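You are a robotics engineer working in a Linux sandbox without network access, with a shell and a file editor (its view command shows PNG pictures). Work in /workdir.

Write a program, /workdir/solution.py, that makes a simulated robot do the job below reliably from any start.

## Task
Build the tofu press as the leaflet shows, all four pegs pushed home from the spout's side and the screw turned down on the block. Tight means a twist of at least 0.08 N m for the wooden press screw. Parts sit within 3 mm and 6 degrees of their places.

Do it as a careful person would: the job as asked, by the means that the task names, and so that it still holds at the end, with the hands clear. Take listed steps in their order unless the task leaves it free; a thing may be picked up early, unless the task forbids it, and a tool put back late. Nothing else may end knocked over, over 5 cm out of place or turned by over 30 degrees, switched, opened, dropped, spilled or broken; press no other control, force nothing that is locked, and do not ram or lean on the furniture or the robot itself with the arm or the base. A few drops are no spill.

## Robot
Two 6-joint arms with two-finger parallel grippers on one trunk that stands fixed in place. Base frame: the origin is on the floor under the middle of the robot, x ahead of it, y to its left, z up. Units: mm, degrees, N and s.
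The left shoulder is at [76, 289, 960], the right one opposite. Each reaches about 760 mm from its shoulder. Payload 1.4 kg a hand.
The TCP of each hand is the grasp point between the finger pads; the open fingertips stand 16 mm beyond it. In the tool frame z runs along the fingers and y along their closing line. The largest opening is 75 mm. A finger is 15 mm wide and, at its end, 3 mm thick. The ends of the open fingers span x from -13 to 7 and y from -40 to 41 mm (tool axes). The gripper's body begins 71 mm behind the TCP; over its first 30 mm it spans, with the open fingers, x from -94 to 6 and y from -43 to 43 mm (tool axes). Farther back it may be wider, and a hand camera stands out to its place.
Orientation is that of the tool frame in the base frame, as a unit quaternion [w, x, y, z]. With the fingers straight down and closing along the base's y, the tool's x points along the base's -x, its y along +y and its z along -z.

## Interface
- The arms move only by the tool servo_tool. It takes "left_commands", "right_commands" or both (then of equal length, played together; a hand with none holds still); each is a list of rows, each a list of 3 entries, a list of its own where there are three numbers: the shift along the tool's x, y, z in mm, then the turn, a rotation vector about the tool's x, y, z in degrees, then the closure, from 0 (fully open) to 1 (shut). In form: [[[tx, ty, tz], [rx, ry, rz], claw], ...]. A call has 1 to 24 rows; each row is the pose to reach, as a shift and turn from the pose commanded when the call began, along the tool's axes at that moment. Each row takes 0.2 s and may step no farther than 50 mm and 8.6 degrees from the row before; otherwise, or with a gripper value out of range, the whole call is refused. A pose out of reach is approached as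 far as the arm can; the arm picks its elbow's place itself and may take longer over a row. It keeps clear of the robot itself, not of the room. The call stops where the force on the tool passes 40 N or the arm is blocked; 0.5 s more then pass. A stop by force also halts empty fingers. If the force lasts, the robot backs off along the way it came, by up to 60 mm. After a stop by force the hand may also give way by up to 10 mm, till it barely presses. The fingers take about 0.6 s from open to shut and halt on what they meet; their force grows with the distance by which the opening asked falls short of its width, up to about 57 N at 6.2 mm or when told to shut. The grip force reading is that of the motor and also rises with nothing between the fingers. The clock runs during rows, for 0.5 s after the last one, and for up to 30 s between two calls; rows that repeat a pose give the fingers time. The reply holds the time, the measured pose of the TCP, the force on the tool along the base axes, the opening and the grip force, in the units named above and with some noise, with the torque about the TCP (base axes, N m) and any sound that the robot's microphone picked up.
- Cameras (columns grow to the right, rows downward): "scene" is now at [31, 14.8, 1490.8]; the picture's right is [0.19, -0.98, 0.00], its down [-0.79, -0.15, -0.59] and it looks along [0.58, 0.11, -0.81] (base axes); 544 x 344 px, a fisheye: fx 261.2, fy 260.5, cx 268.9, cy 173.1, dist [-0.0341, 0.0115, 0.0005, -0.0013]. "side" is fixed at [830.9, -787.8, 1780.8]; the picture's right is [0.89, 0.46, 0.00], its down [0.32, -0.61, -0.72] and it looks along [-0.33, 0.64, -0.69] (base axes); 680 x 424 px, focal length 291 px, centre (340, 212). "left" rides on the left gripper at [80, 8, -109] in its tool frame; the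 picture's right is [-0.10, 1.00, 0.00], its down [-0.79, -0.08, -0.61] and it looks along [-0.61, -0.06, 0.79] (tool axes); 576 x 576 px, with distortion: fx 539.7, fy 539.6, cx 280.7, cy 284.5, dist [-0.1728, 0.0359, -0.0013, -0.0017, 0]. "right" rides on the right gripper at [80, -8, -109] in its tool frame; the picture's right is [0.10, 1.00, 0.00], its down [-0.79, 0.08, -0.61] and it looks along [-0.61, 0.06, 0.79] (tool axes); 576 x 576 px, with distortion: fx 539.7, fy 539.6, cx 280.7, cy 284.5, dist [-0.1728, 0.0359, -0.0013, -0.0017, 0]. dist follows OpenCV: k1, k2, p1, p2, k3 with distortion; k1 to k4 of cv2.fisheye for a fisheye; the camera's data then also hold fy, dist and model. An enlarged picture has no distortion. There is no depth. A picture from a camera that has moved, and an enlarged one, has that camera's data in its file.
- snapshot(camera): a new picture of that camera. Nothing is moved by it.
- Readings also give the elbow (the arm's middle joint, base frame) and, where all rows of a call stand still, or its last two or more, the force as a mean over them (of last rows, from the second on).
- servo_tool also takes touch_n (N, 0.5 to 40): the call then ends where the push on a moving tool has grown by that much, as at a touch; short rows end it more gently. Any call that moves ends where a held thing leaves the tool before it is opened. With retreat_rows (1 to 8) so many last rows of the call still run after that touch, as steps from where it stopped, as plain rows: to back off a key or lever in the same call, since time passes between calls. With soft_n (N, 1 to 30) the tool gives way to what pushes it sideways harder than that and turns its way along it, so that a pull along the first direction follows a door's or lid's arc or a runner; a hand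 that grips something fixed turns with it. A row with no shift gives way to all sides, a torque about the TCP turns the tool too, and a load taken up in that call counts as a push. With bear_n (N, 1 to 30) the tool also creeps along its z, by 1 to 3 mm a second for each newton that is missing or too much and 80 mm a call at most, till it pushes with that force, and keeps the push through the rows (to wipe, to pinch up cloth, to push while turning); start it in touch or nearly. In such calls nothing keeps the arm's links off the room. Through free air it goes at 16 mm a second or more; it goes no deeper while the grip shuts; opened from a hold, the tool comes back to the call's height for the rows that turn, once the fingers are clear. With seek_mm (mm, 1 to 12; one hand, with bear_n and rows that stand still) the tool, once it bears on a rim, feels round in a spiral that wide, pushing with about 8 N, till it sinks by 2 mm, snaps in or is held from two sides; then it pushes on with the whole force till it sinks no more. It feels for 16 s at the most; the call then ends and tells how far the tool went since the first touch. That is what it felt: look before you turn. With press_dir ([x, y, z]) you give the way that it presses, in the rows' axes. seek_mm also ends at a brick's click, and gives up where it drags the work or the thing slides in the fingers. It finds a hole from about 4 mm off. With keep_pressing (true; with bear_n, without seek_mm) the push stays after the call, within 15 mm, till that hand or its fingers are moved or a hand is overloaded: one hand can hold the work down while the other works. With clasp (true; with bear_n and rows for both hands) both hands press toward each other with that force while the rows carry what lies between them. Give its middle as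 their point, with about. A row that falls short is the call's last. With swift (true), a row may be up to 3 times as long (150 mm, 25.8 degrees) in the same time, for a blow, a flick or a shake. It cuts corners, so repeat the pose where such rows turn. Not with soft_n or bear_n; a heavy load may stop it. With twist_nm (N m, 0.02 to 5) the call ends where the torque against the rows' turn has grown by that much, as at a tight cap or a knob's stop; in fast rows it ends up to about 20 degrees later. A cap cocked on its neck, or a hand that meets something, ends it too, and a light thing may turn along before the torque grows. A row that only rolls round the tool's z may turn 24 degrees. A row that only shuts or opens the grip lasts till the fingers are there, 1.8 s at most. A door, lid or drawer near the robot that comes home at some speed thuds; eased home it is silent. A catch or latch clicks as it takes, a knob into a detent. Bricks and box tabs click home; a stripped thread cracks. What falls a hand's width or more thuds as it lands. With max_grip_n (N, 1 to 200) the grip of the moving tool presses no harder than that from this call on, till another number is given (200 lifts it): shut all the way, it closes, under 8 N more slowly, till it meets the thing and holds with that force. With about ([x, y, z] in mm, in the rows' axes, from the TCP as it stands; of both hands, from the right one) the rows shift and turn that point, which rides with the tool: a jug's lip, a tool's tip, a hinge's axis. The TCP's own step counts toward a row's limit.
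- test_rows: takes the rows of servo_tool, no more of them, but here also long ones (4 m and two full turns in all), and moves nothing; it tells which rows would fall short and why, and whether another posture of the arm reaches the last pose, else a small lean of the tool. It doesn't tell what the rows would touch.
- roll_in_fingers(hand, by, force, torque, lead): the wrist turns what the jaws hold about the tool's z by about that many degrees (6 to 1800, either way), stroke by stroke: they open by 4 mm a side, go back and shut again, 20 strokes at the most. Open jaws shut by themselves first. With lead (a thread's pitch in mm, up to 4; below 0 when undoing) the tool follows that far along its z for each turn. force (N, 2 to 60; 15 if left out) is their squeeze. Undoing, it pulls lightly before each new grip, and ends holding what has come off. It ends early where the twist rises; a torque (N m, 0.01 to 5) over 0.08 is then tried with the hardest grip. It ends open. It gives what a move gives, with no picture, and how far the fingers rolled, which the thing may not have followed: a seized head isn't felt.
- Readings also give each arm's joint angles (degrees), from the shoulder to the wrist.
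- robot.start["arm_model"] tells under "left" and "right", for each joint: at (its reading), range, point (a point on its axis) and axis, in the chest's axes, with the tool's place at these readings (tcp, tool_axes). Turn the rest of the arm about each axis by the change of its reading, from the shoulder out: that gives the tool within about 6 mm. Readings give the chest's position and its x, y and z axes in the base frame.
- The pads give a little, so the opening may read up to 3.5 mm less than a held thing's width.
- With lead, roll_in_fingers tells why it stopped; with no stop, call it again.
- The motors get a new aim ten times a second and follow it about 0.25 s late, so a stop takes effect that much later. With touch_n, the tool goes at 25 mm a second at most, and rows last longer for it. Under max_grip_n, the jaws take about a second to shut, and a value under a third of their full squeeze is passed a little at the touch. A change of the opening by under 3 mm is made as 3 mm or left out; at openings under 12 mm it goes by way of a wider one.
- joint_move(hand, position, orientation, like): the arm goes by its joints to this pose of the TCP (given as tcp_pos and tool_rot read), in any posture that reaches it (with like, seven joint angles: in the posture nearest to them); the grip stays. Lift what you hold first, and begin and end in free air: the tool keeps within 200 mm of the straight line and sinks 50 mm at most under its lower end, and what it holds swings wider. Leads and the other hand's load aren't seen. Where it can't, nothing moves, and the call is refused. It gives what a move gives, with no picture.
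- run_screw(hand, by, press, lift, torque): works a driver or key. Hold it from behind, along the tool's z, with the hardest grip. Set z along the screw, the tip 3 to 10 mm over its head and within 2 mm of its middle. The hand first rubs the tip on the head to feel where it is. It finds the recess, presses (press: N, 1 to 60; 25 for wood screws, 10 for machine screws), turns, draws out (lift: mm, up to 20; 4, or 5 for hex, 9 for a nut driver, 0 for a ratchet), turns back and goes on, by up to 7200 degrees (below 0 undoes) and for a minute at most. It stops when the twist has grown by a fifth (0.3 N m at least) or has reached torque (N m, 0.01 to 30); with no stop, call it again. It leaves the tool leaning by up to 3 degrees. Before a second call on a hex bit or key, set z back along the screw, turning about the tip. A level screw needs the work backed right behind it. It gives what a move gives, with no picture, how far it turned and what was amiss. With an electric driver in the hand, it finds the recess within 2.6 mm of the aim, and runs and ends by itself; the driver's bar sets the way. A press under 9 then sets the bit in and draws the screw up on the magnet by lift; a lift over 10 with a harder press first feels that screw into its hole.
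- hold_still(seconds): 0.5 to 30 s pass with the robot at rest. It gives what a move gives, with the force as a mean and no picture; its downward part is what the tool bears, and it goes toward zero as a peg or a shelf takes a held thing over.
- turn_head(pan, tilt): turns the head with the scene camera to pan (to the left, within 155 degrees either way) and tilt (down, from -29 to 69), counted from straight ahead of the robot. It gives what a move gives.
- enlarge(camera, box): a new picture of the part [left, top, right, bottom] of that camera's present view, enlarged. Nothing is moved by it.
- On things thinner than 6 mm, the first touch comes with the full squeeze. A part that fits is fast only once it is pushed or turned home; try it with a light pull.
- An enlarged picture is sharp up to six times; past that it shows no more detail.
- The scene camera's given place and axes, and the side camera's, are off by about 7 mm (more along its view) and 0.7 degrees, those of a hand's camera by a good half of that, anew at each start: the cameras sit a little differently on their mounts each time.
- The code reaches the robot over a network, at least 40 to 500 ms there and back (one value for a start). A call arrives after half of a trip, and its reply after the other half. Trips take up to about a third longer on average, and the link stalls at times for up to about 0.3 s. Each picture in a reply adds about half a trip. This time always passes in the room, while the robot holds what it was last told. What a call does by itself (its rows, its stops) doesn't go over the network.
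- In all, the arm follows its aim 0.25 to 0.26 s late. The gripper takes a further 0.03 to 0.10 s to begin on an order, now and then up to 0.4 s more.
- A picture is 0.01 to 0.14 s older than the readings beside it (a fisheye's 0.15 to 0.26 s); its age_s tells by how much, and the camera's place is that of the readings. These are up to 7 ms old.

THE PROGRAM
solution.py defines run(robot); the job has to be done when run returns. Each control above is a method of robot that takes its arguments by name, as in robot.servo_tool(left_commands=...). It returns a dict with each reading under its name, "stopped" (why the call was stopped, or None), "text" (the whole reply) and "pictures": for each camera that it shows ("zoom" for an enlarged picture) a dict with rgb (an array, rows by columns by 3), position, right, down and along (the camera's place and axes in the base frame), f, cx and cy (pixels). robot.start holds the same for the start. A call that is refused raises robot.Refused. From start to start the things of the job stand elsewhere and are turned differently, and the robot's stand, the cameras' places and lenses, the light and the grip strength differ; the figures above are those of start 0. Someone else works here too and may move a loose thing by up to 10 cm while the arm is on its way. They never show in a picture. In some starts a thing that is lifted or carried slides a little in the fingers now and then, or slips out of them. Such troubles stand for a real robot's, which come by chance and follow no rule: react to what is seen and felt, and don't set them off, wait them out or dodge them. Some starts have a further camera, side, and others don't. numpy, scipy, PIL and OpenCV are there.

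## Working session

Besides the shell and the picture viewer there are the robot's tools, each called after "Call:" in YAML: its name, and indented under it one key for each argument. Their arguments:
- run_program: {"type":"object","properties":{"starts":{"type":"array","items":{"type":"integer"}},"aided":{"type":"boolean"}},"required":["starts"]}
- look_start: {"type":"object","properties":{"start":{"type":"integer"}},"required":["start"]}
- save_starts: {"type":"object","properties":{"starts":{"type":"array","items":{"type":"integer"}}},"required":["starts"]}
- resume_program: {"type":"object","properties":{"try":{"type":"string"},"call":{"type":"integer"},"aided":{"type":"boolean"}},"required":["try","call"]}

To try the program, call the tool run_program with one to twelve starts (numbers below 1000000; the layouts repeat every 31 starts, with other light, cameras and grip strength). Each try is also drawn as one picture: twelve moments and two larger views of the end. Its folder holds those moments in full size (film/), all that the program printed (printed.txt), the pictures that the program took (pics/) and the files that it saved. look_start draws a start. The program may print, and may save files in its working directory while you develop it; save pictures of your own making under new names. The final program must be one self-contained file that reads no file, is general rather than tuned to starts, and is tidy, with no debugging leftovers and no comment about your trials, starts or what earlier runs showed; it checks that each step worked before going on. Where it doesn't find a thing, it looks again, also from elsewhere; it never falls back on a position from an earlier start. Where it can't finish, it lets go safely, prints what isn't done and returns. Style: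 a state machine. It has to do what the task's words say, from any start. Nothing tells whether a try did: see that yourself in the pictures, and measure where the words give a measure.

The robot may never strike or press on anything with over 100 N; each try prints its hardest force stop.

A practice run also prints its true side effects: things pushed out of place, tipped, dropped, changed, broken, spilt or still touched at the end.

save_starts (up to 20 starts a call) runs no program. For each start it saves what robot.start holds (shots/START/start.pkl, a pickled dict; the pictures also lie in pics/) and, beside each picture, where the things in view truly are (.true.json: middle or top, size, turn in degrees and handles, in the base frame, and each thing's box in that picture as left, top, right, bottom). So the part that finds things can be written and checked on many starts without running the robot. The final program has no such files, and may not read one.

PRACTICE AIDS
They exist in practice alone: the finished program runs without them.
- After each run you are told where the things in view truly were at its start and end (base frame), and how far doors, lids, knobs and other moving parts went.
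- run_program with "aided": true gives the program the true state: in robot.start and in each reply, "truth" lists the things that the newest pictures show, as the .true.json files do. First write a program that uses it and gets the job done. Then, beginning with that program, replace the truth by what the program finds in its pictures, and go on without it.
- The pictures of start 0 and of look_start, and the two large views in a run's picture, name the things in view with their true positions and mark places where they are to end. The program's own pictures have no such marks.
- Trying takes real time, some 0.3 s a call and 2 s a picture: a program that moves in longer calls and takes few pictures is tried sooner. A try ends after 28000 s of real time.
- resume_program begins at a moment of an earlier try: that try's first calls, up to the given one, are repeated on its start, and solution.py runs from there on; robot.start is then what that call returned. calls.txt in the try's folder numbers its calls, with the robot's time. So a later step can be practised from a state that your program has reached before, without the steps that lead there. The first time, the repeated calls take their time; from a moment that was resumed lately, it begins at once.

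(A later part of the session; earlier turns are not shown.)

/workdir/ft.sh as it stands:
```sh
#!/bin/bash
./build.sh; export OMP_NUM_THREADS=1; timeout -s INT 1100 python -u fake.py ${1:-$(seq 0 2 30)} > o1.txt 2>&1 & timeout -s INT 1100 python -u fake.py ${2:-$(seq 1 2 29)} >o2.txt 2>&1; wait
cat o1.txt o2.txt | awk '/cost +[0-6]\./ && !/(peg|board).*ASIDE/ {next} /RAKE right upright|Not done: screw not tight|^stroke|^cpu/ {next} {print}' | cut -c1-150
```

```bash
cd /workdir; (./ft.sh > ft.out 2>&1 &) ; cat src/55_world.py; cat src/60_plan.py
```

```text
# ---------------------------------------------------------------- the robot's picture of the room

class Part(Node):
    """One thing of the kit. It rests on the table, rides in a hand or sits in the press, as its parent tells."""

    def __init__(self, belief, kind, table):
        super().__init__(belief, kind.name, np.eye(4), table, kind.shape)
        self.kind, self.known, self.step, self.twin = kind, False, None, np.eye(4)
        self.grudges, self.origin = 0.0, None

    @property
    def middle(self):
        return carry(self.world(), self.kind.centre)

    @property
    def carried(self):
        return self.parent.name in ("left", "right")

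    @property
    def least(self):
        """The score from which a picture bears the part out; dark and glossy wood shows its edges poorly."""
        return {"red": 0.26, "green": 0.36}.get(self.shape.tint, 0.4)

    @property
    def slack(self):
        """How far the part may have strayed without anything having been felt."""
        if self.carried:
            return [4, 0.1, 4, 0.5, 7, 0.5]
        tilt = 0.1 if self.name == "base" else 3
        return [2.0] * 6 if self.step else [4, 4, tilt / 6, tilt, tilt, 1.5 + tilt]

    def shake(self, doubt):
        """Add doubt, with turns about the part's middle, or about the pinch that holds it."""
        self.loosen(doubt, np.zeros(3) if self.carried else carry(self.pose, self.kind.centre))


class World:
    COUNTS = {"long board": 2, "end board": 2, "upright": 2, "peg": 4}
    SEEN, SURE = 0.36, 0.52

    def __init__(self, robot):
        self.robot, self.belief = robot, Belief()
        self.table = Node(self.belief, "table", frame((0, 0, 740)))
        self.table.loosen([0, 0, 12, 0, 0, 0])
        self.head = Eye(self.belief, "head", np.eye(4))
        self.plan_eye = Eye(self.belief, "plan", np.eye(4), self.head)
        self.parts = [Part(self.belief, kind, self.table) for kind in KINDS for _ in range(self.COUNTS.get(kind.name, 1))]
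        self.trays, self.base = self.parts[:2], self.parts[2]
        self.leaflet = Fixture(leaflet_room(0), self.table, frame((Survey.FAR, 0, 0)))
        self.arms = [Arm(self, "left", -1), Arm(self, "right", 1)]
        self.edge, self.top, self.clearings, self.changed = vec(0, 0), None, np.zeros((0, 3)), False
        self.sizes = {name: data["rgb"].shape[1::-1] for name, data in robot.start["pictures"].items()}
        self.lens = {key: robot.start["pictures"]["scene"][key] for key in ("f", "cx", "cy", "dist")}
        self.rng = np.random.default_rng(0)

    def servo(self, **arguments):
        reply = self.robot.servo_tool(**arguments)
        for arm in self.arms:
            arm.read(reply)
        return reply

    def known(self):
        return [part for part in self.parts if part.known]

    def lying(self):
        """The parts that lie about loose."""
        return [part for part in self.parts[3:] if part.known and part.parent is self.table]

    def obstacles(self, part=None):
        return [body for body in self.known() if body is not part and not body.carried] + [self.leaflet]

    def holder(self, step):
        """The part that sits in a step's place, if any."""
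        return next((part for part in self.parts if part.step is step), None)

    def seat(self, step, base=None):
        """Where a step's part belongs, given where the parts that take it truly sit."""
        place, hosts = step.place, [(self.holder(other), other, point) for other, point in step.hosts]
        if hosts and all(part for part, _, _ in hosts):
            ideal = np.array([point for _, _, point in hosts])
            real = np.array([carry(part.pose @ inverse(part.twin) @ inverse(other.place), point) for part, other, point in hosts])
            yaw = (heading(real[-1] - real[0]) - heading(ideal[-1] - ideal[0]) + 180) % 360 - 180
            place = shifted(turned(place, yaw * EZ), (real - ideal).mean(0) * (1 - np.abs(step.way)))
        return (self.base.world() if base is None else base) @ place

    def left(self, part):
        """How far a part that has entered its place is from home."""
        return -(inverse(self.seat(part.step)) @ part.world())[:3, 3] @ part.step.way

    def astray(self, part):
        """Whether a fitted part is clearly off its place; a peg or the screw may still be on its way in."""
        off, way = inverse(self.seat(part.step)) @ part.world() @ inverse(part.twin), part.step.way
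        shifts = carry(off, part.kind.probes) - part.kind.probes
        proud = np.abs(shifts @ way).max() * (part.name not in ("peg", "screw"))
        return max(proud, length(shifts.mean(0) * (1 - np.abs(way)))) > 4.2 or way @ off[:3, :3] @ way < np.cos(np.radians(8))

    def headroom(self):
        """How far the screw's tip is over the block."""
        return (self.holder(STEPS[-1]).pose - self.holder(BLOCK_STEP).pose)[2, 3] - BLOCK.hi[2]

    def loose(self, part, known):
        """Take it that a part is neither held nor fitted."""
        part.put(part.world(), np.ones(6), self.table)
        part.known, part.step = known, None

    def level(self, spots, part=None):
        """Height of what a thing would rest on at some spots: the table, a tray or the base's plate."""
        heights = np.full(len(spots), self.table.pose[2, 3])
        for body, half, top in [(tray, tray.shape.hi[:2], 7) for tray in self.trays] + [(self.base, (85, 155), 26 + FEET)]:
            if body.known and body is not part and part not in self.parts[:3]:
                heights += top * (np.abs(carry(inverse(body.world()), spots)[:, :2]) < half).all(1)
        return heights

    def perch(self, part, pose):
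        """How far the racks on the left tray raise a part that has fallen flat across them."""
        blocks = carry(inverse(pose) @ self.trays[0].world(), RACK_BLOCKS)
        flat = part not in self.parts[:3] and np.ptp(part.shape.corners @ pose[2, :3]) < 25
        return RACK_HEIGHT * (flat and (part.shape.distance(blocks) < -2).sum() > 1)

    def lay(self, part, pose, shift, rot):
        """Take it that a part rests about here, on whatever lies under its middle. Off its rail, a peg's tip sinks."""
        spot = carry(pose, part.kind.centre)
        corners = self.level(carry(pose, part.shape.corners), part)
        spot[2] = self.level(spot[None], part)[0]
        up = np.abs(pose[2, :3]).argmax()
        R = turn(np.degrees(np.cross(pose[:3, up] * np.sign(pose[2, up]), EZ))) @ pose[:3, :3]
        loose = 1 if np.ptp(corners) < 1 and part.name not in ("peg", "screw") else 8 if np.ptp(corners) < 1 else 25
        pose = part.kind.resting(R, spot)
        if self.perch(part, pose):
            pose, loose = shifted(pose, RACK_HEIGHT * EZ), 25
        if part.name == "peg" and up:
            shank = carry(inverse(self.trays[0].world()) @ pose, np.outer((30, 40, 50, 60), EX))[:, :2]
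            if not ((shank > RAIL[0, :2] - 5) & (shank < RAIL[1, :2] + 5)).all(1).any():
                pose = turned(pose, PEG_DROOP * np.cross(EZ, pose[:3, 0]), carry(pose, 20 * EX))
        part.put(pose, [shift, shift, 0.1 * loose, 0.12 * loose, 0.12 * loose, rot], self.table,
                 carry(inverse(self.table.pose) @ pose, part.kind.centre))

    def spacing(self, part, pose, bodies):
        """How far a part in this pose would be from the nearest of some bodies."""
        return self.clearance(carry(pose, part.kind.balls[:, :3])[None], part.kind.balls[:, 3], bodies)[0]

    def overlap(self, part, pose):
        """How deep a part in this pose would reach into the other parts."""
        bodies = [body for body in self.known() if part not in body.chain() and body not in self.trays]
        return -self.spacing(part, pose, bodies) * (part not in self.trays)

    def clearance(self, centres, radii, bodies, enough=20.0):
        """For each of some sets of balls, its distance from the nearest of the bodies."""
        points = centres.reshape(-1, 3)
        radii = np.broadcast_to(radii, centres.shape[:2]).ravel()
        best = np.full(len(points), enough)
        lo, hi = points.min(0) - radii.max() - enough, points.max(0) + radii.max() + enough
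        for body in bodies:
            T = body.world()
            corners = carry(T, body.shape.corners)
            if (corners.min(0) < hi).all() and (corners.max(0) > lo).all():
                local = carry(inverse(T), points)
                near = np.flatnonzero(np.maximum(body.shape.lo - local, local - body.shape.hi).max(1) < radii + enough)
                best[near] = np.minimum(best[near], body.shape.distance(local[near]) - radii[near])
        return best.reshape(len(centres), -1).min(1)

    def study(self, tiles):
        """Check the known parts against the head's pictures, and search them for the others."""
        survey = Survey(self, tiles)
        for last in (False, True):
            for part in [self.base] + self.trays + self.parts[3:]:
                if part.known and part.parent is self.table:
                    worth = survey.worth(part, [body for body in self.known() if body is not part])
                    part.known = worth > {"green": 0.35, "red": 0.5}.get(part.shape.tint, 0.65)
                if not part.known:
                    survey.find(part, last and self.top is not None and part not in self.parts[:3])
                if part is self.trays[1] and self.top is None:
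                    rear = np.mean([tray.pose[0, 3] for tray in self.trays]) + 178
                    self.leaflet = Fixture(leaflet_room(rear - self.base.pose[0, 3]), self.table, frame(self.base.pose[:3, 3]))
        for tray in self.trays:
            survey.polish(tray)
        fit = Fit(self.belief, survey.picture, self.known())
        fit.refine([2.5, 1.5])
        fit.keep()
        self.edge, self.top, self.clearings, self.changed = survey.front(), survey.outline(), survey.clearings(), False

    def aim_head(self):
        self.robot.turn_head(pan=0, tilt=52)
        self.head.put(camera_pose(self.robot.snapshot(camera="scene")["pictures"]["scene"]), [7, 7, 9, 0.7, 0.7, 0.7])

    def head_picture(self, point, half):
        """A part of the head's view about a point, reaching so many of its pixels to each side."""
        local, lens = carry(inverse(self.head.pose), point), self.lens
        angle = np.arctan2(length(local[:2]), local[2])
        pixel = vec(lens["cx"], lens["cy"]) + lens["f"] * angle * (1 + lens["dist"][0] * angle ** 2) * unit(local[:2])
        x, y = np.clip(pixel, half, vec(*self.sizes["scene"]) - half).astype(int).tolist()
        return self.robot.enlarge(camera="scene", box=[x - half, y - half, x + half, y + half])["pictures"]["zoom"]

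    def survey(self):
        self.study([self.head_picture(vec(440, y, self.table.pose[2, 3]), 74) for y in (-480, -160, 160, 480)])

    def picture(self, arm, focus):
        if arm is None:
            return Picture(self.head_picture(focus, 45), self.head)
        data = self.robot.enlarge(camera=arm.name, box=[0, 0, *self.sizes[arm.name]])["pictures"]["zoom"]
        arm.note(camera_pose(data) @ inverse(arm.mount))
        return Picture(data, arm.eye)

    def _fitted(self, picture, bodies, covers, watch, tries):
        """The best of some fits of the belief to a picture; the belief is left in that fit's state.

        If watched parts or the base still fit poorly after the usual tries, two more allow for their having strayed.
        """
        singles = [part for part in self.known() if part in bodies and (part in watch or part.carried)]
        before, best, suspects = self.belief.save(), (-1, None, None), []
        for attempt in range(tries + 2):
            self.belief.restore(before)
            wide = attempt >= tries
            for part in suspects * wide:
                part.shake(part.slack)
            fit = Fit(self.belief, picture, bodies, covers)
            if 1 < attempt != tries:
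                fit.jump(self.rng)
            if attempt != 1:
                for group in [[body for body in bodies if body not in singles]] + [[part] for part in singles]:
                    fit.search(group)
            fit.refine([12, 8, 5, 3.5, 2.2, 1.5] if attempt > 1 or fit.spread > 25 else [6, 4, 2.5, 1.5])
            merit = fit.merit(singles) - 0.06 * wide
            if merit > best[0]:
                best = merit, fit, self.belief.save()
                suspects = [part for part, score in fit.scores().items() if score < self.SURE and part in [*watch, self.base]]
            if not suspects and (best[0] > 0.58 or attempt >= tries - 1):
                break
        self.belief.restore(best[2])
        return best[1]

    def look(self, arm=None, focus=None, watch=(), fingers=False, tries=3):
        """Take a picture with a hand or the head and learn from it. Watched parts may have shifted a little.

        Returns, for each body that should show, how well the picture bears it out.
        """
        picture = self.picture(arm, focus)
        covers = [cover for other in self.arms for cover in other.covers if other is not arm or cover in arm.covers[:3]]
        if fingers:
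            arm.eye.tones += picture.tones(self.clearings)
            fit = self._fitted(picture, arm.fingers, [], [], tries)
            if fit.total() > 0.4:
                fit.keep()
        bodies, before = self.known(), self.belief.save()
        fit = self._fitted(picture, bodies, covers, watch, tries)
        scores = fit.scores()
        doubtful = [body for body in scores if scores[body] < body.least]
        self.changed |= any(arm and body in self.parts[2:] and body.parent is self.table and fit.count[body] > 40
                            and scores[body] < 0.6 * body.least for body in doubtful)
        if doubtful:
            self.belief.restore(before)
            fit = self._fitted(picture, [body for body in bodies if body not in doubtful], covers + doubtful, watch, 2)
        if fit.total() > 0.42:
            fit.keep()
            return scores
        self.belief.restore(before)
        return dict.fromkeys(scores, 0.0)

    def inspect(self):
        """Look at the press with the head. The latest parts count as loose again if they are not in their places."""
        fitted = [part for part in map(self.holder, STEPS) if part]
        latest = [part for part in fitted if part.kind is fitted[-1].kind]
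        pegs = [part for part in fitted if part.name == "peg"]
        for part in fitted:
            part.shake([1.5 if part in pegs else 0.4, 0.4, 0.1 if part.name in ("block", "screw") else 0.6, 0.4, 0.4, 0.4])
        views = [self.look(None, carry(self.base.world(), vec(0, y, 90)), watch=latest + pegs) for y in (-70, 70)]
        for part in latest:
            score = max((view[part] for view in views if part in view), default=self.SURE)
            if score < 0.7 * self.SEEN or score > self.SEEN and self.astray(part):
                self.loose(part, score > self.SEEN)

    def suppose(self, part, step, least):
        """Try whether a part that is missing has found a step's place by itself."""
< truncated lines 276-468 >
...m.root[:2], axis=1) for arm in world.arms], 0)
        noise = world.rng.uniform(0, 160, len(spots))
        spots = spots[np.argsort(np.abs(ranges - 360) + 0.3 * np.linalg.norm((spots - part.middle)[:, :2], axis=1) + noise)]
        spots[:, 2] = world.level(spots)
        spots = spots[np.ptp(world.level((spots[:, None] + grid).reshape(-1, 3)).reshape(len(spots), len(grid)), axis=1) < 1]
        for height in (4, 12):
            if len(spots):
                spots = spots[world.clearance(spots[:, None] + grid + height * EZ, np.zeros(1), world.obstacles(part), 3) > 2]
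        return spots[np.unique(np.int32(np.linspace(0, 1, 16) ** 2 * (len(spots) - 1)))] if len(spots) else spots

    def places(self, part, lane, margin):
        """Free poses in which a part could be laid down, in rounds over its steady attitudes, the handiest first.

        An end board that has fallen flat can only be righted by way of standing it on end.
        """
        attitudes = [R for R in part.kind.attitudes if part.kind.steady(R)]
        if part.name == "end board" and abs(part.world()[2, 1]) > 0.7 and not part.carried:
            attitudes = attitudes[::4] + list(about(2, np.arange(0, 360, 20)) @ about(1, 90))
        present = max(attitudes, key=lambda R: (R @ part.kind.turns[:, :3, :3] * part.world()[:3, :3]).sum((1, 2)).max())
        attitudes = [present] + [R for R in attitudes[::len(attitudes) // 24 + 1] if R is not present]
        for spots in itertools.zip_longest(*[self.spots(part, R, lane, margin) for R in attitudes]):
            yield [part.kind.resting(R, spot) for R, spot in zip(attitudes, spots) if spot is not None]

    def stopover(self, part, onward, lane, first, limit=np.inf):
        """A move to a free place from which one of the onward grips can take the part, with less drawback than a limit."""
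        wanted, found = np.isfinite(first.costs) | (onward + part.kind.grips[2] < limit), []
        for margin in (15, 7):
            for poses in self.places(part, lane, margin):
                for pose in poses:
                    there = self.resting(part, pose, wanted)
                    move = self._best(part, first, there, pose)
                    later = (there.costs + onward + part.kind.grips[2] + part.grudges).min()
                    if move and later < limit:
                        found.append(move._replace(cost=move.cost + later))
                if len(found) > 5 and min(move.cost for move in found) < 8 + len(found) / 10:
                    break
            if found:
                return min(found, key=lambda move: move.cost)
        return None

    def relay(self, part, onward, lane):
        """For each arm and grip, the least drawback of laying a part where one of the onward grips can take it."""
        theres = [self.resting(part, pose).costs for poses in self.places(part, lane, 15) for pose in poses]
        return np.min([there + (there + onward + part.kind.grips[2]).min() for there in theres] + [onward], 0)

    def aside(self, move):
        """A move that lays a part down with the grip that holds it now."""
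        grips = move.part.kind.grips[0]
        costs = np.full((2, len(grips)), np.inf)
        costs[self.world.arms.index(move.arm), (grips == move.grip).all((1, 2))] = 0
        first = Ends(costs, np.zeros(costs.shape, int), np.broadcast_to(np.eye(4), costs.shape + (4, 4)))
        return self.stopover(move.part, costs, self.lane(), first)

    @staticmethod
    def resent(move):
        """Make the grips that are like a failed one less welcome."""
        grips, widths, _ = move.part.kind.grips
        move.part.grudges = move.part.grudges + 2.5 * (widths == move.width) * (grips[:, :3, 2] @ move.grip[:3, 2] > 0.9)

    def rests(self, part):
        """The part as it lies; and a standing board rocked toward the robot, as the fingers will rock it."""
        T = part.world()
        if part.name not in ("long board", "end board") or T[2, 2] < 0.9 or part.parent is not self.world.table:
            return [T]
        axis = T[:3, 1] if part.name == "long board" else T[:3, 0]
        return [T, turned(T, -9 * axis * np.sign(axis[1]), T[:3, 3] + 7 * EZ)]

    def starts(self, part):
        """How each grip could take a part from where it is."""
        for rest in self.rests(part):
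            first = self.resting(part, rest)
            if np.isfinite(first.costs).any():
                break
        return first._replace(twins=inverse(part.world()) @ rest @ first.twins)

    def toward(self, parts, step, berth=None):
        """The next move that brings one of some like parts nearer to a step's place, and the step if that move completes it."""
        seat, firsts = self.world.seat(step, berth), {part: self.starts(part) for part in parts}
        parts = sorted((part for part in parts if np.isfinite(firsts[part].costs).any()), key=lambda part: part.middle[0])
        moves = [self.direct(part, step, seat, firsts[part]) for part in parts if berth is None]
        move = min(filter(None, moves), key=lambda move: move.cost + 0.02 * move.part.middle[0], default=None)
        if parts and (move is None or move.cost > self.AWKWARD):
            onward = np.min([self.seated(parts[0], step, seat, None, short).costs + (short / 10) ** 2 for short in step.shorts], 0)
            lane, limit = self.lane(berth), move.cost - 2.5 if move else np.inf
            for twice, part in [(False, move.part)] if move else itertools.product((False, True), parts):
                detour = self.stopover(part, self.relay(part, onward, lane) if twice else onward, lane, firsts[part], limit)
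                if detour:
                    return detour, None
        return move, step

    def away(self, part, berth):
        """A move that takes a loose part out of the way, to where it can be taken for its step."""
        step = next(step for step in STEPS if step.kind is part.kind and not self.world.holder(step))
        return self.toward([part], step, berth)[0]

    def lane(self, berth=None):
        """What is to stay free for the base: from y to y, and up to which x."""
        x, y = np.array([T[:2, 3] for T in (self.world.base.world(), berth) if T is not None]).T
        return y.min() - 172, y.max() + 172, x.max() + 100

    def berth(self):
        """Where the base is to stand so that an arm reaches all of the press; None if it stands well."""
        world, now = self.world, self.world.base.world()

        def stretch(T):
            return min(length((T[:3, 3] - arm.root)[:2]) for arm in world.arms)

        poses = []
        for y in now[1, 3] + np.arange(-60, 61, 5):
            yaw = np.mean([heading(tray.world()[:3, 0]) for tray in world.trays])
            poses.append(frame((max(np.polyval(world.edge, y) + 100, 462), y, now[2, 3]), turn(yaw * EZ)))
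        balls = world.base.kind.balls
        free = world.clearance(np.array([carry(T, balls[:, :3]) for T in poses]), balls[:, 3], world.trays)
        costs = [5 * max(18 - room, 0) + 0.3 * abs(T[1, 3] - now[1, 3]) + abs(stretch(T) - 470) for T, room in zip(poses, free)]
        best = poses[np.argmin(costs)]
        leeway = 30 if world.holder(STEPS[0]) else 17
        good = max(abs(now[0, 3] - best[0, 3]), stretch(now) - max(stretch(best), 470), 1.5 * abs(gap(now, best)[1][2])) < leeway
        return None if good else best

    def blockers(self, berth):
        """Loose parts in the way of the base and of the hand that draws it, the nearest to the robot first."""
        world = self.world
        sweep = Shape("honey", add=[box((-170, 85), 155, (0, 60))])
        ghosts = [Fixture(sweep, world.table, inverse(world.table.pose) @ between(world.base.world(), berth, share))
                  for share in np.linspace(0, 1.08, 6)]
        return sorted((part for part in world.lying() if world.spacing(part, part.world(), ghosts) < 8), key=lambda part: part.middle[0])

    def neighbours(self, part):
        """Loose parts that crowd a part, the closest first."""
        spacings = {other: self.world.spacing(other, other.world(), [part]) for other in self.world.lying() if other is not part}
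        return sorted((other for other in spacings if spacings[other] < 19), key=spacings.get)

    def haul(self, berth):
        base = self.world.base
        route = [between(base.world(), berth, share) for share in (0.5, 1)]
        first = self.ends(base, base.world(), [route + [berth @ frame((-35, 0, 0))]], base.kind.turns)
        return self._best(base, first, first, berth)

    def hook(self, part):
        """The arm and the tool's pose with which to rake a part nearer, and by how much."""
        world, T, best = self.world, part.world(), (0, None)
        if len(self.rests(part)) > 1 or np.isfinite(self.resting(part, T).costs).any():
            return None
        for arm, axis, tilt in itertools.product(world.arms, [a for a in range(3) if abs(T[2, a]) < 0.5], range(25, 56, 5)):
            toward = unit((arm.root - part.middle) * (1, 1, 0))
            inward = unit(T[:3, axis] * (1, 1, 0)) * np.sign(T[:3, axis] @ toward)
            offsets = carry(T, part.shape.corners) - part.middle
            edge = part.middle + inward * (offsets @ inward).min() + offsets[:, 2].max() * EZ
            R = turn(heading(-inward) * EZ) @ turn(-tilt * EY) @ DOWN
            pose = frame(edge - 5 * inward - R @ vec(7, 0, 16 - 11 / np.cos(np.radians(tilt))), R)
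            ghost = np.array([carry(shifted(T, d * inward), part.kind.balls[:, :3]) for d in range(10, 111, 10)])
            others = [body for body in world.obstacles(part) if body not in world.trays]
            inland = (ghost[..., 0] - np.polyval(world.edge, ghost[..., 1])).min(1) > 40
            tools = np.array([shifted(pose, d * inward) for d in range(0, 111, 10)])
            free = self.free(arm, tools, hand_balls(self.RAKE), world.obstacles(part))
            clear = inland & (world.clearance(ghost, part.kind.balls[:, 3], others) > 9) & (free[1:] > min(free[0], 0) - 1)
            pull = 10 * np.argmin(np.append(clear, False))
            room = arm.solve(np.array([pose, shifted(pose, 40 * EZ), shifted(pose, pull * inward)]))[1].min()
            fits = room > 8 and free[0] > -2 - 1.5 * self.daring
            worth = (inward @ toward) * pull * fits * (1 - tilt / 200 + min(free[0], 5) / 20)
            if worth > max(best[0], 15):
                best = worth, (arm, part, pose, (pull + 6) * inward)
        return best[1]

    def stroke(self, screw):
        """The grip from which the screw can be turned the farthest; the move's end is that turn in degrees."""
        grips, widths, drawbacks = screw.kind.grips
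        sweeps, T, moves = np.arange(0, 151, 10), screw.world(), []
        for arm in self.world.arms:
            routes = [[turned(T, -sweep * EZ)] for sweep in sweeps]
            costs = np.maximum.accumulate(self.rate(arm, screw, T, routes, screw.kind.turns[:, None] @ grips, widths))
            costs += drawbacks + screw.grudges + 1.5 * arm.parked - sweeps[:, None, None] / 18
            s, t, g = np.unravel_index(costs.argmin(), costs.shape)
            moves.append(Move(costs[s, t, g], arm, screw, grips[g], widths[g], screw.kind.turns[t], sweeps[s], None))
        move = min(moves, key=lambda move: move.cost)
        if np.isinf(move.cost) or move.end < 20:
            raise Trouble("the screw is out of reach")
        return move

    def opening(self, move, pose, slack=0.0):
        """The opening that leaves the fingers the most room at a tool pose; behind their tips they may do with less."""
        world, gaps = self.world, np.arange(3.0, 10.1)
        stations = np.array([pose @ frame((0, 0, -back)) for back in (0, 8, 16, 25)])
        bodies = world.obstacles(move.part) + [Fixture(move.part.shape, world.table, inverse(world.table.pose) @ pose @ inverse(move.grip))]
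        hands = [hand_balls(move.width + 2 * g) for g in gaps]
        free = [self.free(move.arm, stations, balls - np.outer(balls[:, 2] < 8, (0, 0, 0, slack)), bodies, 12).min()
                for balls in hands]
        return min(move.width + 2 * gaps[np.argmax(free + 0.15 * gaps)], Arm.OPEN)

    @staticmethod
    def brink(move):
        """How far back from its grip the tool is when the fingertips are just short of the part."""
        backs = np.arange(0, Planner.STANDOFF)
        tips = [vec(x, 0, 16 - back) for back in backs for x in (-5, 7)]
        return backs[np.flatnonzero(move.part.shape.distance(carry(move.grip, np.array(tips))) < 4).max() // 2] + 1

    def _raised(self, arm, q, height):
        """The posture with the tool higher, and drawn in as far as the arm needs."""
        T = shifted(arm.forward(q), height * EZ)
        inward = unit((arm.root - T[:3, 3]) * (1, 1, 0))
        postures, room = arm.solve(np.array([shifted(T, inward * d) for d in range(0, 200, 8)]))
        return postures[np.argmax(room > 4)] if height and room.max() > 4 else q

    def way(self, arm, goal, opening):
        """Postures (raised, maybe drawn back, raised over the goal, the goal) that lead there without touching anything."""
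        first, later = (hand_balls(round(width)) for width in (arm.width, arm.width if arm.held else opening))
        if arm.held:
            first = later = np.vstack([first, np.c_[carry(arm.held.pose, arm.held.kind.balls[:, :3]), arm.held.kind.balls[:, 3]]])
        bodies, heights = self.world.obstacles(arm.held), (0, 20, 45, 75, 110, 160, 220)

        def free(start, end, balls):
            return self.free(arm, arm.forward(np.array([start] + arm.spaced(start, [end], 18, 7))), balls, bodies, self.ROOM + 2)

        ups, costs = [[self._raised(arm, q, h) for h in heights] for q in (arm.q, goal)], []
        for q, raised, balls in zip((arm.q, goal), ups, (first, later)):
            rooms = [free(q, up, balls) for up in raised]
            costs.append([h + 60 * max(min(room[0], self.ROOM) - 2.5 - room.min(), 0) for h, room in zip(heights, rooms)])
        best, balls = (np.inf,), first if later is first else np.vstack([first, later])
        for i, j in sorted(itertools.product(range(len(heights)), repeat=2), key=lambda pair: costs[0][pair[0]] + costs[1][pair[1]]):
            if costs[0][i] + costs[1][j] >= best[0]:
                break
            room = free(ups[0][i], ups[1][j], balls).min()
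            best = min(best, (costs[0][i] + costs[1][j] + 30 * max(self.ROOM - room, 0), i, j, room))
        a, b, room = ups[0][best[1]], ups[1][best[2]], best[3]
        corners = [a, b, goal]
        for back, share in itertools.product((10, 20, 32), (0.5, 0.85, 0.15)):
            via = a + share * (b - a) - vec(0, back, 0, 0, 0, 0)
            if room < 10 and min(arm.linkage.room(via), arm.off_trunk(via)) > 3:
                detour = min(free(a, via, balls).min(), free(via, b, balls).min())
                if detour > room + 1:
                    room, corners = detour, [a, via, b, goal]
        return corners
```

```bash
cd /workdir; cat src/80_machine.py; cat src/20_parts.py
```

```text
# ---------------------------------------------------------------- the state machine

class Job:
    """Each state is a method that does its part and names the next state. Any trouble leads to recover."""
    MOST_TROUBLES, MOST_STATES = 16, 400

    def __init__(self, robot):
        self.world = World(robot)
        self.hands = Hands(self.world)
        self.planner = self.hands.planner
        self.state, self.move, self.step = "start", None, None
        self.states = self.troubles = self.fumbles = self.pushes = self.strokes = 0
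        self.tight, self.unsure = False, []

    def run(self):
        while self.state:
            self.advance()
        self.report()

    def advance(self):
        self.states += 1
        try:
            self.state = getattr(self, self.state)()
        except (Trouble, self.world.robot.Refused, ValueError, IndexError, cv2.error) as trouble:
            print(f"{self.state}: {trouble}")
            if self.state in ("fetch", "fit", "lay_down", "tighten") and isinstance(self.move, Move):
                self.planner.resent(self.move)
            self.troubles += 1
            self.state = "recover" if self.troubles < self.MOST_TROUBLES + 5 else None

    def report(self):
        missing = [f"{step.kind.name} not fitted" for step in STEPS if not self.world.holder(step)]
        missing += ["peg not home"] * len(self.proud(3)) + ["screw not tight"] * (not self.tight)
        print("Not done: " + ", ".join(missing) if missing else "The press is built and its screw is tight.")

    def proud(self, by):
        return [part for part in self.world.parts if part.name == "peg" and part.step and self.world.left(part) > by]

    def allowance(self):
        """How far a peg may stand out before it gets a push: more while the screw is under way, and after each push."""
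        first, most = (2.1, 2.8) if self.tight else (3.5, 3.8) if self.strokes else (1.3, 3.8)
        return min(first + 0.2 * self.pushes, most)

    def start(self):
        for arm in self.world.arms:
            self.hands.park(arm)
        self.world.aim_head()
        self.world.survey()
        return "calibrate"

    def calibrate(self):
        """Learn how each camera sits on its hand and how the joints are off, by looking at the fingers and the kit."""
        world = self.world
        x, y, z = world.base.middle
        for arm in world.arms:
            for out, yaw, tilt, opening in ((60, 0, 0, 75), (40, 45, 15, 25), (-110, -35, 25, 50)):
                R = turn(yaw * arm.side * EZ) @ turn(-tilt * EY) @ DOWN
                self.hands.go(arm, frame((min(x - 170, 400), y - arm.side * (170 + out), z + 150), R), opening)
                world.look(arm, fingers=True, tries=8)
        return "choose"

    def choose(self):
        """Plan the next move: push a peg home, bring the base to its berth, or take the leaflet's next step."""
        world, planner = self.world, self.planner
        self.move, self.fumbles = None, 0
        if self.troubles >= self.MOST_TROUBLES or self.states > self.MOST_STATES:
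            return "finish"
        if world.changed:
            return "recover"
        if self.unsure or self.proud(self.allowance()):
            return "push_home"
        self.pushes = 0
        if self.tight:
            return "finish"
        if not world.base.known:
            raise Trouble("the base is not found")
        berth = planner.berth()
        if berth is not None:
            self.step = None
            for part in planner.blockers(berth)[:1]:
                self.move = planner.away(part, berth)
                return self.chosen(part)
            self.move = planner.haul(berth)
            if self.move:
                return "fetch"
        step = next((step for step in STEPS if not world.holder(step)), None)
        if step is None:
            return "tighten"
        parts = [part for part in world.lying() if part.kind is step.kind]
        if not parts:
            self.step = step
            return "search"
        self.move, self.step = planner.toward(parts, step)
        return self.chosen(min(parts, key=lambda part: part.middle[0]))

    def chosen(self, part):
        """Go on with the planned move. Without one, rake the part nearer; failing that too, clear a neighbour away."""
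        planner = self.planner
        if self.move:
            return "fetch"
        self.move = planner.hook(part)
        if self.move:
            return "rake"
        for other in planner.neighbours(part) * (planner.daring > 1):
            self.move, self.step = planner.away(other, self.world.base.world()), None
            if self.move:
                return "fetch"
        planner.daring, part.known = min(planner.daring + 1, 3), False
        raise Trouble(f"the {part.name} is out of reach")

    def search(self):
        """The next step's part is not found on the table: it may have fallen into its place."""
        part = next(part for part in self.world.parts if part.kind is self.step.kind and not part.known)
        for arm in self.world.arms:
            self.hands.park(arm)
        self.world.suppose(part, self.step, self.world.SEEN + 0.08)
        if not part.known:
            raise Trouble(f"no {part.name} is found")
        return "choose"

    def rake(self):
        self.hands.rake(*self.move)
        return "choose"

    def fetch(self):
        if not self.hands.take(self.move):
            return "choose"
        if self.move.part is self.world.base:
            return "drag"
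        self.hands.lift(self.move.arm)
        return "fit" if self.step else "lay_down"

    def drag(self):
        self.hands.drag(self.move)
        return "choose"

    def lay_down(self):
        self.hands.lay_down(self.move)
        return "choose"

    def fit(self):
        Fitting(self.hands, self.move, self.step).run()
        self.planner.daring = 0
        return "inspect" if self.world.astray(self.move.part) or self.step is STEPS[-1] else "choose"

    def push_home(self):
        peg = self.unsure.pop() if self.unsure else max(self.proud(0), key=self.world.left)
        self.pushes += 1
        self.hands.push_home(peg)
        if self.pushes > 5 and peg in self.proud(2.8):
            raise Trouble("the peg does not go home")
        return "inspect" if self.tight and not self.unsure else "choose"

    def tighten(self):
        """One stroke of the screw. Turning works the beam's pegs out a little, so they get another push at the end."""
        world = self.world
        self.move = self.planner.stroke(world.holder(STEPS[-1]))
        self.strokes += 1
        if self.hands.take(self.move) and self.hands.twist(self.move):
            if world.headroom() > 4:
                raise Trouble("the screw sticks over the block")
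            self.tight, self.unsure = True, [world.holder(step) for step in STEPS[-3:-1]]
        return "inspect" if self.tight or self.strokes % 4 == 0 else "choose"

    def inspect(self):
        for arm in self.world.arms:
            self.hands.park(arm)
        self.world.inspect()
        return "choose"

    def recover(self):
        """Lay down what a hand still holds, get the hands clear and take stock."""
        world, lost = self.world, None
        for arm in world.arms:
            if arm.held and (arm.width < arm.span - 2.5 or self.fumbles > 1):
                lost = arm.held
                world.loose(lost, False)
            elif arm.held:
                return "put_down"
            self.hands.clear(arm)
        if lost and self.step and length((lost.middle - world.seat(self.step)[:3, 3])[:2]) < 60:
            world.suppose(lost, self.step, world.SURE)
        world.survey()
        return "inspect"

    def put_down(self):
        """Lay a part down at a free place or where it came from; there first, if something else has been moved."""
        self.fumbles += 1
        anywhere = self.fumbles == 1 + self.world.changed
        self.move = (anywhere and self.planner.aside(self.move)) or self.move._replace(end=self.move.part.origin)
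        self.hands.lay_down(self.move)
        return "recover"

    def finish(self):
        for arm in self.world.arms:
            self.hands.clear(arm)


def run(robot):
    Job(robot).run()


# ---------------------------------------------------------------- the kit
# Each part's frame has z up as it sits in the finished press, x away from the spout
# and y along the base. A peg's x runs from its head to its tip.

BOTH = (-1, 1)
GROOVE_X, SLOT_Y, SOCKET_Y = 46.0, 71.0, 125.0
BASE_WEIGHT, FEET, PITCH, PEG_DROOP = 11.0, 3.0, 2.0, 5.0
CAMERA = vec(80, 0, -109)

BASE = Shape(
    "honey",
    add=[box(85, 155, (0, 26)), box((-108, -85), 13, (6, 19))]
    + [box(20.7, (s * 100.3, s * 149.7), (26, 59)) for s in BOTH],
    cut=[box((s * 39.3, s * 52.7), 95.7, (18, 26)) for s in BOTH]
    + [box(10.7, (s * 107.3, s * 142.7), (18, 59)) for s in BOTH] + [box((-108, 30), 6, (12, 26))],
    rims=[(0, vec(-20.7, s * SOCKET_Y, 43), 4.6, -1) for s in BOTH])
LONG_BOARD = Shape(
    "pale", add=[box(6, 95, (0, 68))], cut=[box(6, (s * 64.3, s * 77.7), (37, 68)) for s in BOTH],
    rims=[(0, vec(6 * s, y, z), 1.7, s) for s in BOTH for y in (-45, -15, 15, 45) for z in (26.3, 46.3)])
END_BOARD = Shape(
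    "pale", add=[box(70, 6, (0, 60))], cut=[box((s * 39.3, s * 52.7), 6, (0, 30)) for s in BOTH],
    rims=[(1, vec(x, 6 * s, z), 1.7, s) for s in BOTH for x in (-20, 0, 20) for z in (18.2, 38.2)])
GRATE = Shape("brown", add=[box(39, 64, (0, 16))], cut=[box((s * 7, s * 27), 50, (0, 16)) for s in BOTH])
LID = Shape("pale", add=[box(39, 64, (0, 12)), box(10, 45, (12, 50))],
            rods=[(2, vec(0, 0, 50), 6, 5, 5), (2, vec(0, 0, 56), 3, 5, 3.5)])
BLOCK = Shape("red", rods=[(2, vec(0, 0, 0), 26, 22.6, 22.6)])
UPRIGHT = Shape("brown", add=[box(10, 17, (0, 109)), box(10, 11, (109, 158))],
                rims=[(0, vec(10 * s, 0, z), 4.7, s) for s in BOTH for z in (25, 136)])
BEAM = Shape("brown", add=[box(21, 150, (0, 22))], cut=[box(10.7, (s * 113.3, s * 136.7), (0, 22)) for s in BOTH],
             rims=[(2, vec(0, 0, 11 + 11 * s), 9.4, s) for s in BOTH])
PEG = Shape("red", rods=[(0, vec(0.5, 0, 0), 19.5, 8.6, 8.6), (0, vec(20, 0, 0), 44, 4.1, 4.1),
                         (0, vec(64, 0, 0), 6, 4.1, 2.7)])
SCREW = Shape("red", add=[box(9, 29, (44, 64))], rounding=3.0,
              rods=[(2, vec(0, 0, 0), 4, 6, 8), (2, vec(0, 0, 4), 40, 8, 8)])


def tray(half):
    return ([box(165, half, (0, 7))] + [box((s * 160.5, s * 165), half, (7, 10)) for s in BOTH]
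            + [box(165, (s * (half - 4.5), s * half), (7, 10)) for s in BOTH])


RAIL = box((-98, -88), (-45, 119), (7, 11.1))
RACKS = [(x, 42.3 + s * 25) for x in (-30, 25) for s in BOTH] + [(x, s * 50 - 3) for x in (80, 135) for s in BOTH]
RACK_BLOCKS, RACK_HEIGHT = np.array([(x + s * 11.35, y, 13) for x, y in RACKS for s in BOTH]), 14.0
LEFT_TRAY = Shape(
    "green", add=tray(132.5) + [box((-125, -89), (-105.5, -69.5), (7, 26.3)), RAIL]
    + [box((x + s * 7.7, x + s * 15), (y - 9, y + 9), (7, 21)) for x, y in RACKS for s in BOTH],
    rims=[(2, vec(-107, -87.4, 26.3), 9.8, 1)])
RIGHT_TRAY = Shape("green", add=tray(127.5))


def leaflet_room(wings):
    """The room that the leaflet may take up behind the base's first place; beside the base it begins farther back."""
    return Shape("paper", add=[box((front + 0.2 * z, 320), half, (z, z + 50))
                               for z in range(0, 300, 50) for front, half in ((108, 170), (max(wings, 108), 240))])


class Finger(Shape):
    """A wedge whose pad is the plane y = 0 and which thickens toward one side."""
    PROFILE = np.array([(-52, -92, 24.0), (-42, -69, 20.3), (-31, -49, 15.8), (-10, -27, 7.5), (3, -16, 5.2), (16, -5, 2.6)])
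    OUTLINE = np.array([(6.95, 22.87, -48.05), (6.9, 15.34, -29.98), (6.78, 7.61, -11.28), (6.52, 4.52, 6.94),
                        (6.84, 2.6, 16.09), (6.19, 0.03, 15.93), (-4.15, 0.01, 15.92), (-16.35, 0.05, 2.72),
                        (-26.76, 0.72, -8.88), (-43.4, 1.86, -27.2)])

    def __init__(self, side):
        z, back, thick = self.PROFILE.T
        levels = np.linspace(z[0], z[-1], 13)
        add = [box((np.interp(a, z, back), 7), (0, side * np.interp(a, z, thick)), (a, b))
               for a, b in zip(levels, levels[1:])]
        super().__init__("finger", add + [box((-94, 9), (0, side * 25), (-71, z[0]))])
        line, rows = self.OUTLINE * (1, side, 1), []
        for a, b in zip(line, line[1:]):
            share = np.arange(0.75, length(b - a), self.STEP)[:, None] / length(b - a)
            outward = unit(np.cross(a - CAMERA, b - a)) * side
            rows.append(self._rows(a + share * (b - a), unit(b - a), outward, outward, 1))
        self.edges = np.vstack(rows)

    def outline(self, eye):
        return self.edges.copy()


FINGERS = [Finger(side) for side in BOTH]
PALM = Shape("finger", add=[box((-94, 11), 60, (-110, -60))])
CUFFS = {side: Shape("finger", rods=[(2, vec(-44, 0, -250), 160, 34, 34)],
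                     add=[box((-10, 35), (4 * side, -8 * side), (-123, -113)), box((35, 72), (0, -12 * side), (-123, -113)),
                          box((72, 102), (5 * side, -22 * side), (-134, -104))]) for side in BOTH}
WRIST = Shape("finger", add=[box((-104, 30), 36, 36)])
WRIST_BALLS = np.array([(-80, 13 * s, 13 * t, 26) for s in BOTH for t in BOTH] + [(-50, 0, 0, 40), (0, 0, -74, 42)], float)
LIMB = Shape("finger", rods=[(2, vec(0, 0, -35), 330, 42, 42)])


@functools.lru_cache(64)
def hand_balls(width):
    """Balls (centre and radius, in the tool's frame) that stand for a hand with this opening."""
    z, back, thick = Finger.PROFILE.T
    balls = []
    for level in (14.7, 10, 5, 0, -6, -13, -21, -30, -40):
        rear, radius = np.interp(level, z, back), np.interp(level, z, thick) / 2
        for x in np.linspace(rear + radius, 7 - radius, int((7 - rear) / (5 + radius)) + 2):
            balls += [(x, s * (width / 2 + radius), level, radius) for s in BOTH]
    balls += [(x, s * (width / 2 + 11), -60, 15) for x in (-84, -62, -42, -22, -2) for s in BOTH]
    balls += [(x, y, -84, 18) for x in (-82, -56, -30, -5) for y in (-32, 0, 32)]
    balls += [(-44, 0, level, 40) for level in (-115, -150, -185, -220)]
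    return np.array(balls + [(20, 0, -115, 26), (50, 0, -120, 28), (86, -12, -118, 30), (86, 12, -118, 30)])


class Kind:
    """A shape with its weight, the axes that may be up when it rests, its symmetry and the places to grip it.

    A pinch is (point, closing axis, width); the hand may come to it from any side that the part leaves free.
    """

    def __init__(self, name, shape, ups=(EZ,), spin=(2, 1), weight=0.0, pinches=(), depths=(0, 6, 11), yaws=range(0, 360, 10)):
        self.name, self.shape, self.weight, self.pinches, self.depths = name, shape, weight, pinches, depths
        self.centre = (shape.lo + shape.hi) / 2
        axis, count = spin
        self.turns = np.array([turned(np.eye(4), EYE[axis] * 360 * k / count, self.centre) for k in range(count)])
        self.attitudes, self.balls = self._attitudes(ups, yaws), self._fill(shape)
        self.probes = shape.corners if count < 3 else self.centre + (shape.corners[[0, -1]] - self.centre) * EYE[axis]

    def _attitudes(self, ups, yaws):
        """The rotations that bring one of these axes up, less those that look like an earlier one."""
        found = []
        for up, yaw in itertools.product(ups, yaws):
            R = turn(yaw * EZ) @ turn(np.degrees(np.arccos(up[2])) * unit(np.cross(up, EZ) + 1e-8 * EX))
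            twins = (R @ self.turns[:, :3, :3])[:, None]
            if not found or np.abs(twins - found).max((2, 3)).min() > 0.14 * (len(self.turns) > 2) + 1e-3:
                found.append(R)
        return found

    def leanings(self):
        """Attitudes in which a fallen part may be propped up: rolled about its length, or with an end raised."""
        thin, wide, long = EYE[np.argsort(self.shape.hi - self.shape.lo)]
        ups = [turn(roll * long) @ thin for roll in range(0, 360, 15)]
        ups += [turn(roll * long) @ turn(pitch * wide) @ thin for roll in (0, 180) for pitch in (-28, -14, 14, 28)]
        return self._attitudes(unit(np.array(ups)), range(0, 360, 10))

    @staticmethod
    def _fill(shape):
        """Balls that stand for the part: large ones inside it, and points along its edges."""
        grid = np.stack(np.meshgrid(*[np.linspace(a + 4, b - 4, int((b - a) / 9) + 2) for a, b in zip(shape.lo, shape.hi)]), -1)
        inner = np.c_[grid.reshape(-1, 3), -shape.distance(grid.reshape(-1, 3))]
        inner, rim = inner[inner[:, 3] > 3], shape.edges[shape.edges[:, 13] % 7 == 0, :3]
        return np.vstack([inner[::len(inner) // 60 + 1], np.c_[rim, np.zeros(len(rim))]])

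    def resting(self, R, spot):
        """The pose in which the part rests in this attitude with its middle over a spot."""
        low = ((self.shape.corners - self.centre) @ R[2]).min() - FEET * (self.shape is BASE)
        return frame(spot - low * EZ - R @ self.centre, R)

    def apart(self, a, b):
        """How far the part's corners are from one pose to another, or to the nearest that looks like it."""
        corners = np.c_[self.shape.corners, np.ones(8)].T
        return np.abs((a @ self.turns - b) @ corners).max((1, 2)).min()

    def steady(self, R):
        """Whether the part may be left in this attitude."""
        return self.name in ("long board", "end board", "upright", "beam") and R[2, 2] > -0.5 or R[2] @ self.attitudes[0][2] > 0.9

    def grips(self):
        """Tool poses in the part's frame, with the width and the drawback of each; a peg's head is not to hide its shank."""
        poses, widths, costs = [], [], []
        for point, axis, width in self.pinches:
            balls = hand_balls(width + 7)
            for sign, angle, depth in itertools.product(BOTH, range(0, 360, 10), self.depths):
                along = turn(EYE[axis] * angle)[:, (axis + 1) % 3]
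                T = frame(point - depth * along, np.c_[np.cross(sign * EYE[axis], along), sign * EYE[axis], along])
                if all((self.shape.distance(carry(T, balls[:, :3] - back * EZ)) - balls[:, 3]).min() > 1 for back in (0, 12, 25)):
                    end_on = np.degrees(np.arccos(-unit(carry(T, CAMERA) - point)[0])) if self.shape is PEG else 90
                    poses.append(T)
                    widths.append(width)
                    costs.append(0.12 * depth + 0.015 * length(point - self.centre) + 5 * (width > 60)
                                 + 4 * max(1 - (end_on / 26) ** 2, 0))
        return np.array(poses), np.array(widths), np.array(costs)


SQUARE = range(-24, 25, 3)
KINDS = [
    Kind("left tray", LEFT_TRAY, yaws=SQUARE),
    Kind("right tray", RIGHT_TRAY, yaws=SQUARE),
    Kind("base", BASE, pinches=[(vec(0, s * SOCKET_Y, 46), 1, 49.4) for s in BOTH], yaws=SQUARE),
    Kind("beam", BEAM, (EZ, EX), (2, 2), 1.7, [(vec(0, y, 12), 0, 42) for y in (0, 25)] + [(vec(0, 25, 11), 2, 22)]),
    Kind("grate", GRATE, (EZ,), (2, 2), 0.8, [(vec(0, y, 8), 0, 14) for y in (0, 14)] + [(vec(0, 57, 8), 1, 14)]),
    Kind("upright", UPRIGHT, (EX, EY, EZ), (2, 2), 0.6,
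         [(vec(0, 0, z), 1, 34) for z in (60, 85)] + [(vec(0, 0, z), 0, 20) for z in (65, 95)]),
    Kind("lid", LID, (EZ,), (2, 2), 1.2, [(vec(0, y, 36), 0, 20) for y in (0, 20)]),
    Kind("long board", LONG_BOARD, (EZ, EX, -EZ), (2, 2), 0.9,
         [(vec(0, 86.35, 55), 1, 17.3), (vec(0, 0, 52), 0, 12), (vec(0, 35, 52), 0, 12), (vec(0, 0, 34), 2, 68)]),
    Kind("end board", END_BOARD, (EZ, EY, -EZ), (2, 2), 0.55,
         [(vec(x, 0, 46), 1, 12) for x in (0, 18)] + [(vec(61.35, 0, 12), 0, 17.3), (vec(0, 0, 30), 2, 60)]),
    Kind("screw", SCREW, (EX, EZ, -EZ), (2, 2), 0.2, [(vec(0, 0, 54), 1, 57), (vec(0, 0, 54), 0, 17)]),
    Kind("block", BLOCK, (EZ,), (2, 18), 0.3, [(vec(0, 0, 14), 0, 45.2)]),
    Kind("peg", PEG, (EZ, EX), (0, 24), 0.05, [(vec(11, 0, 0), 1, 16)], (11, 13.5))]
KIND = {kind.name: kind for kind in KINDS}
```

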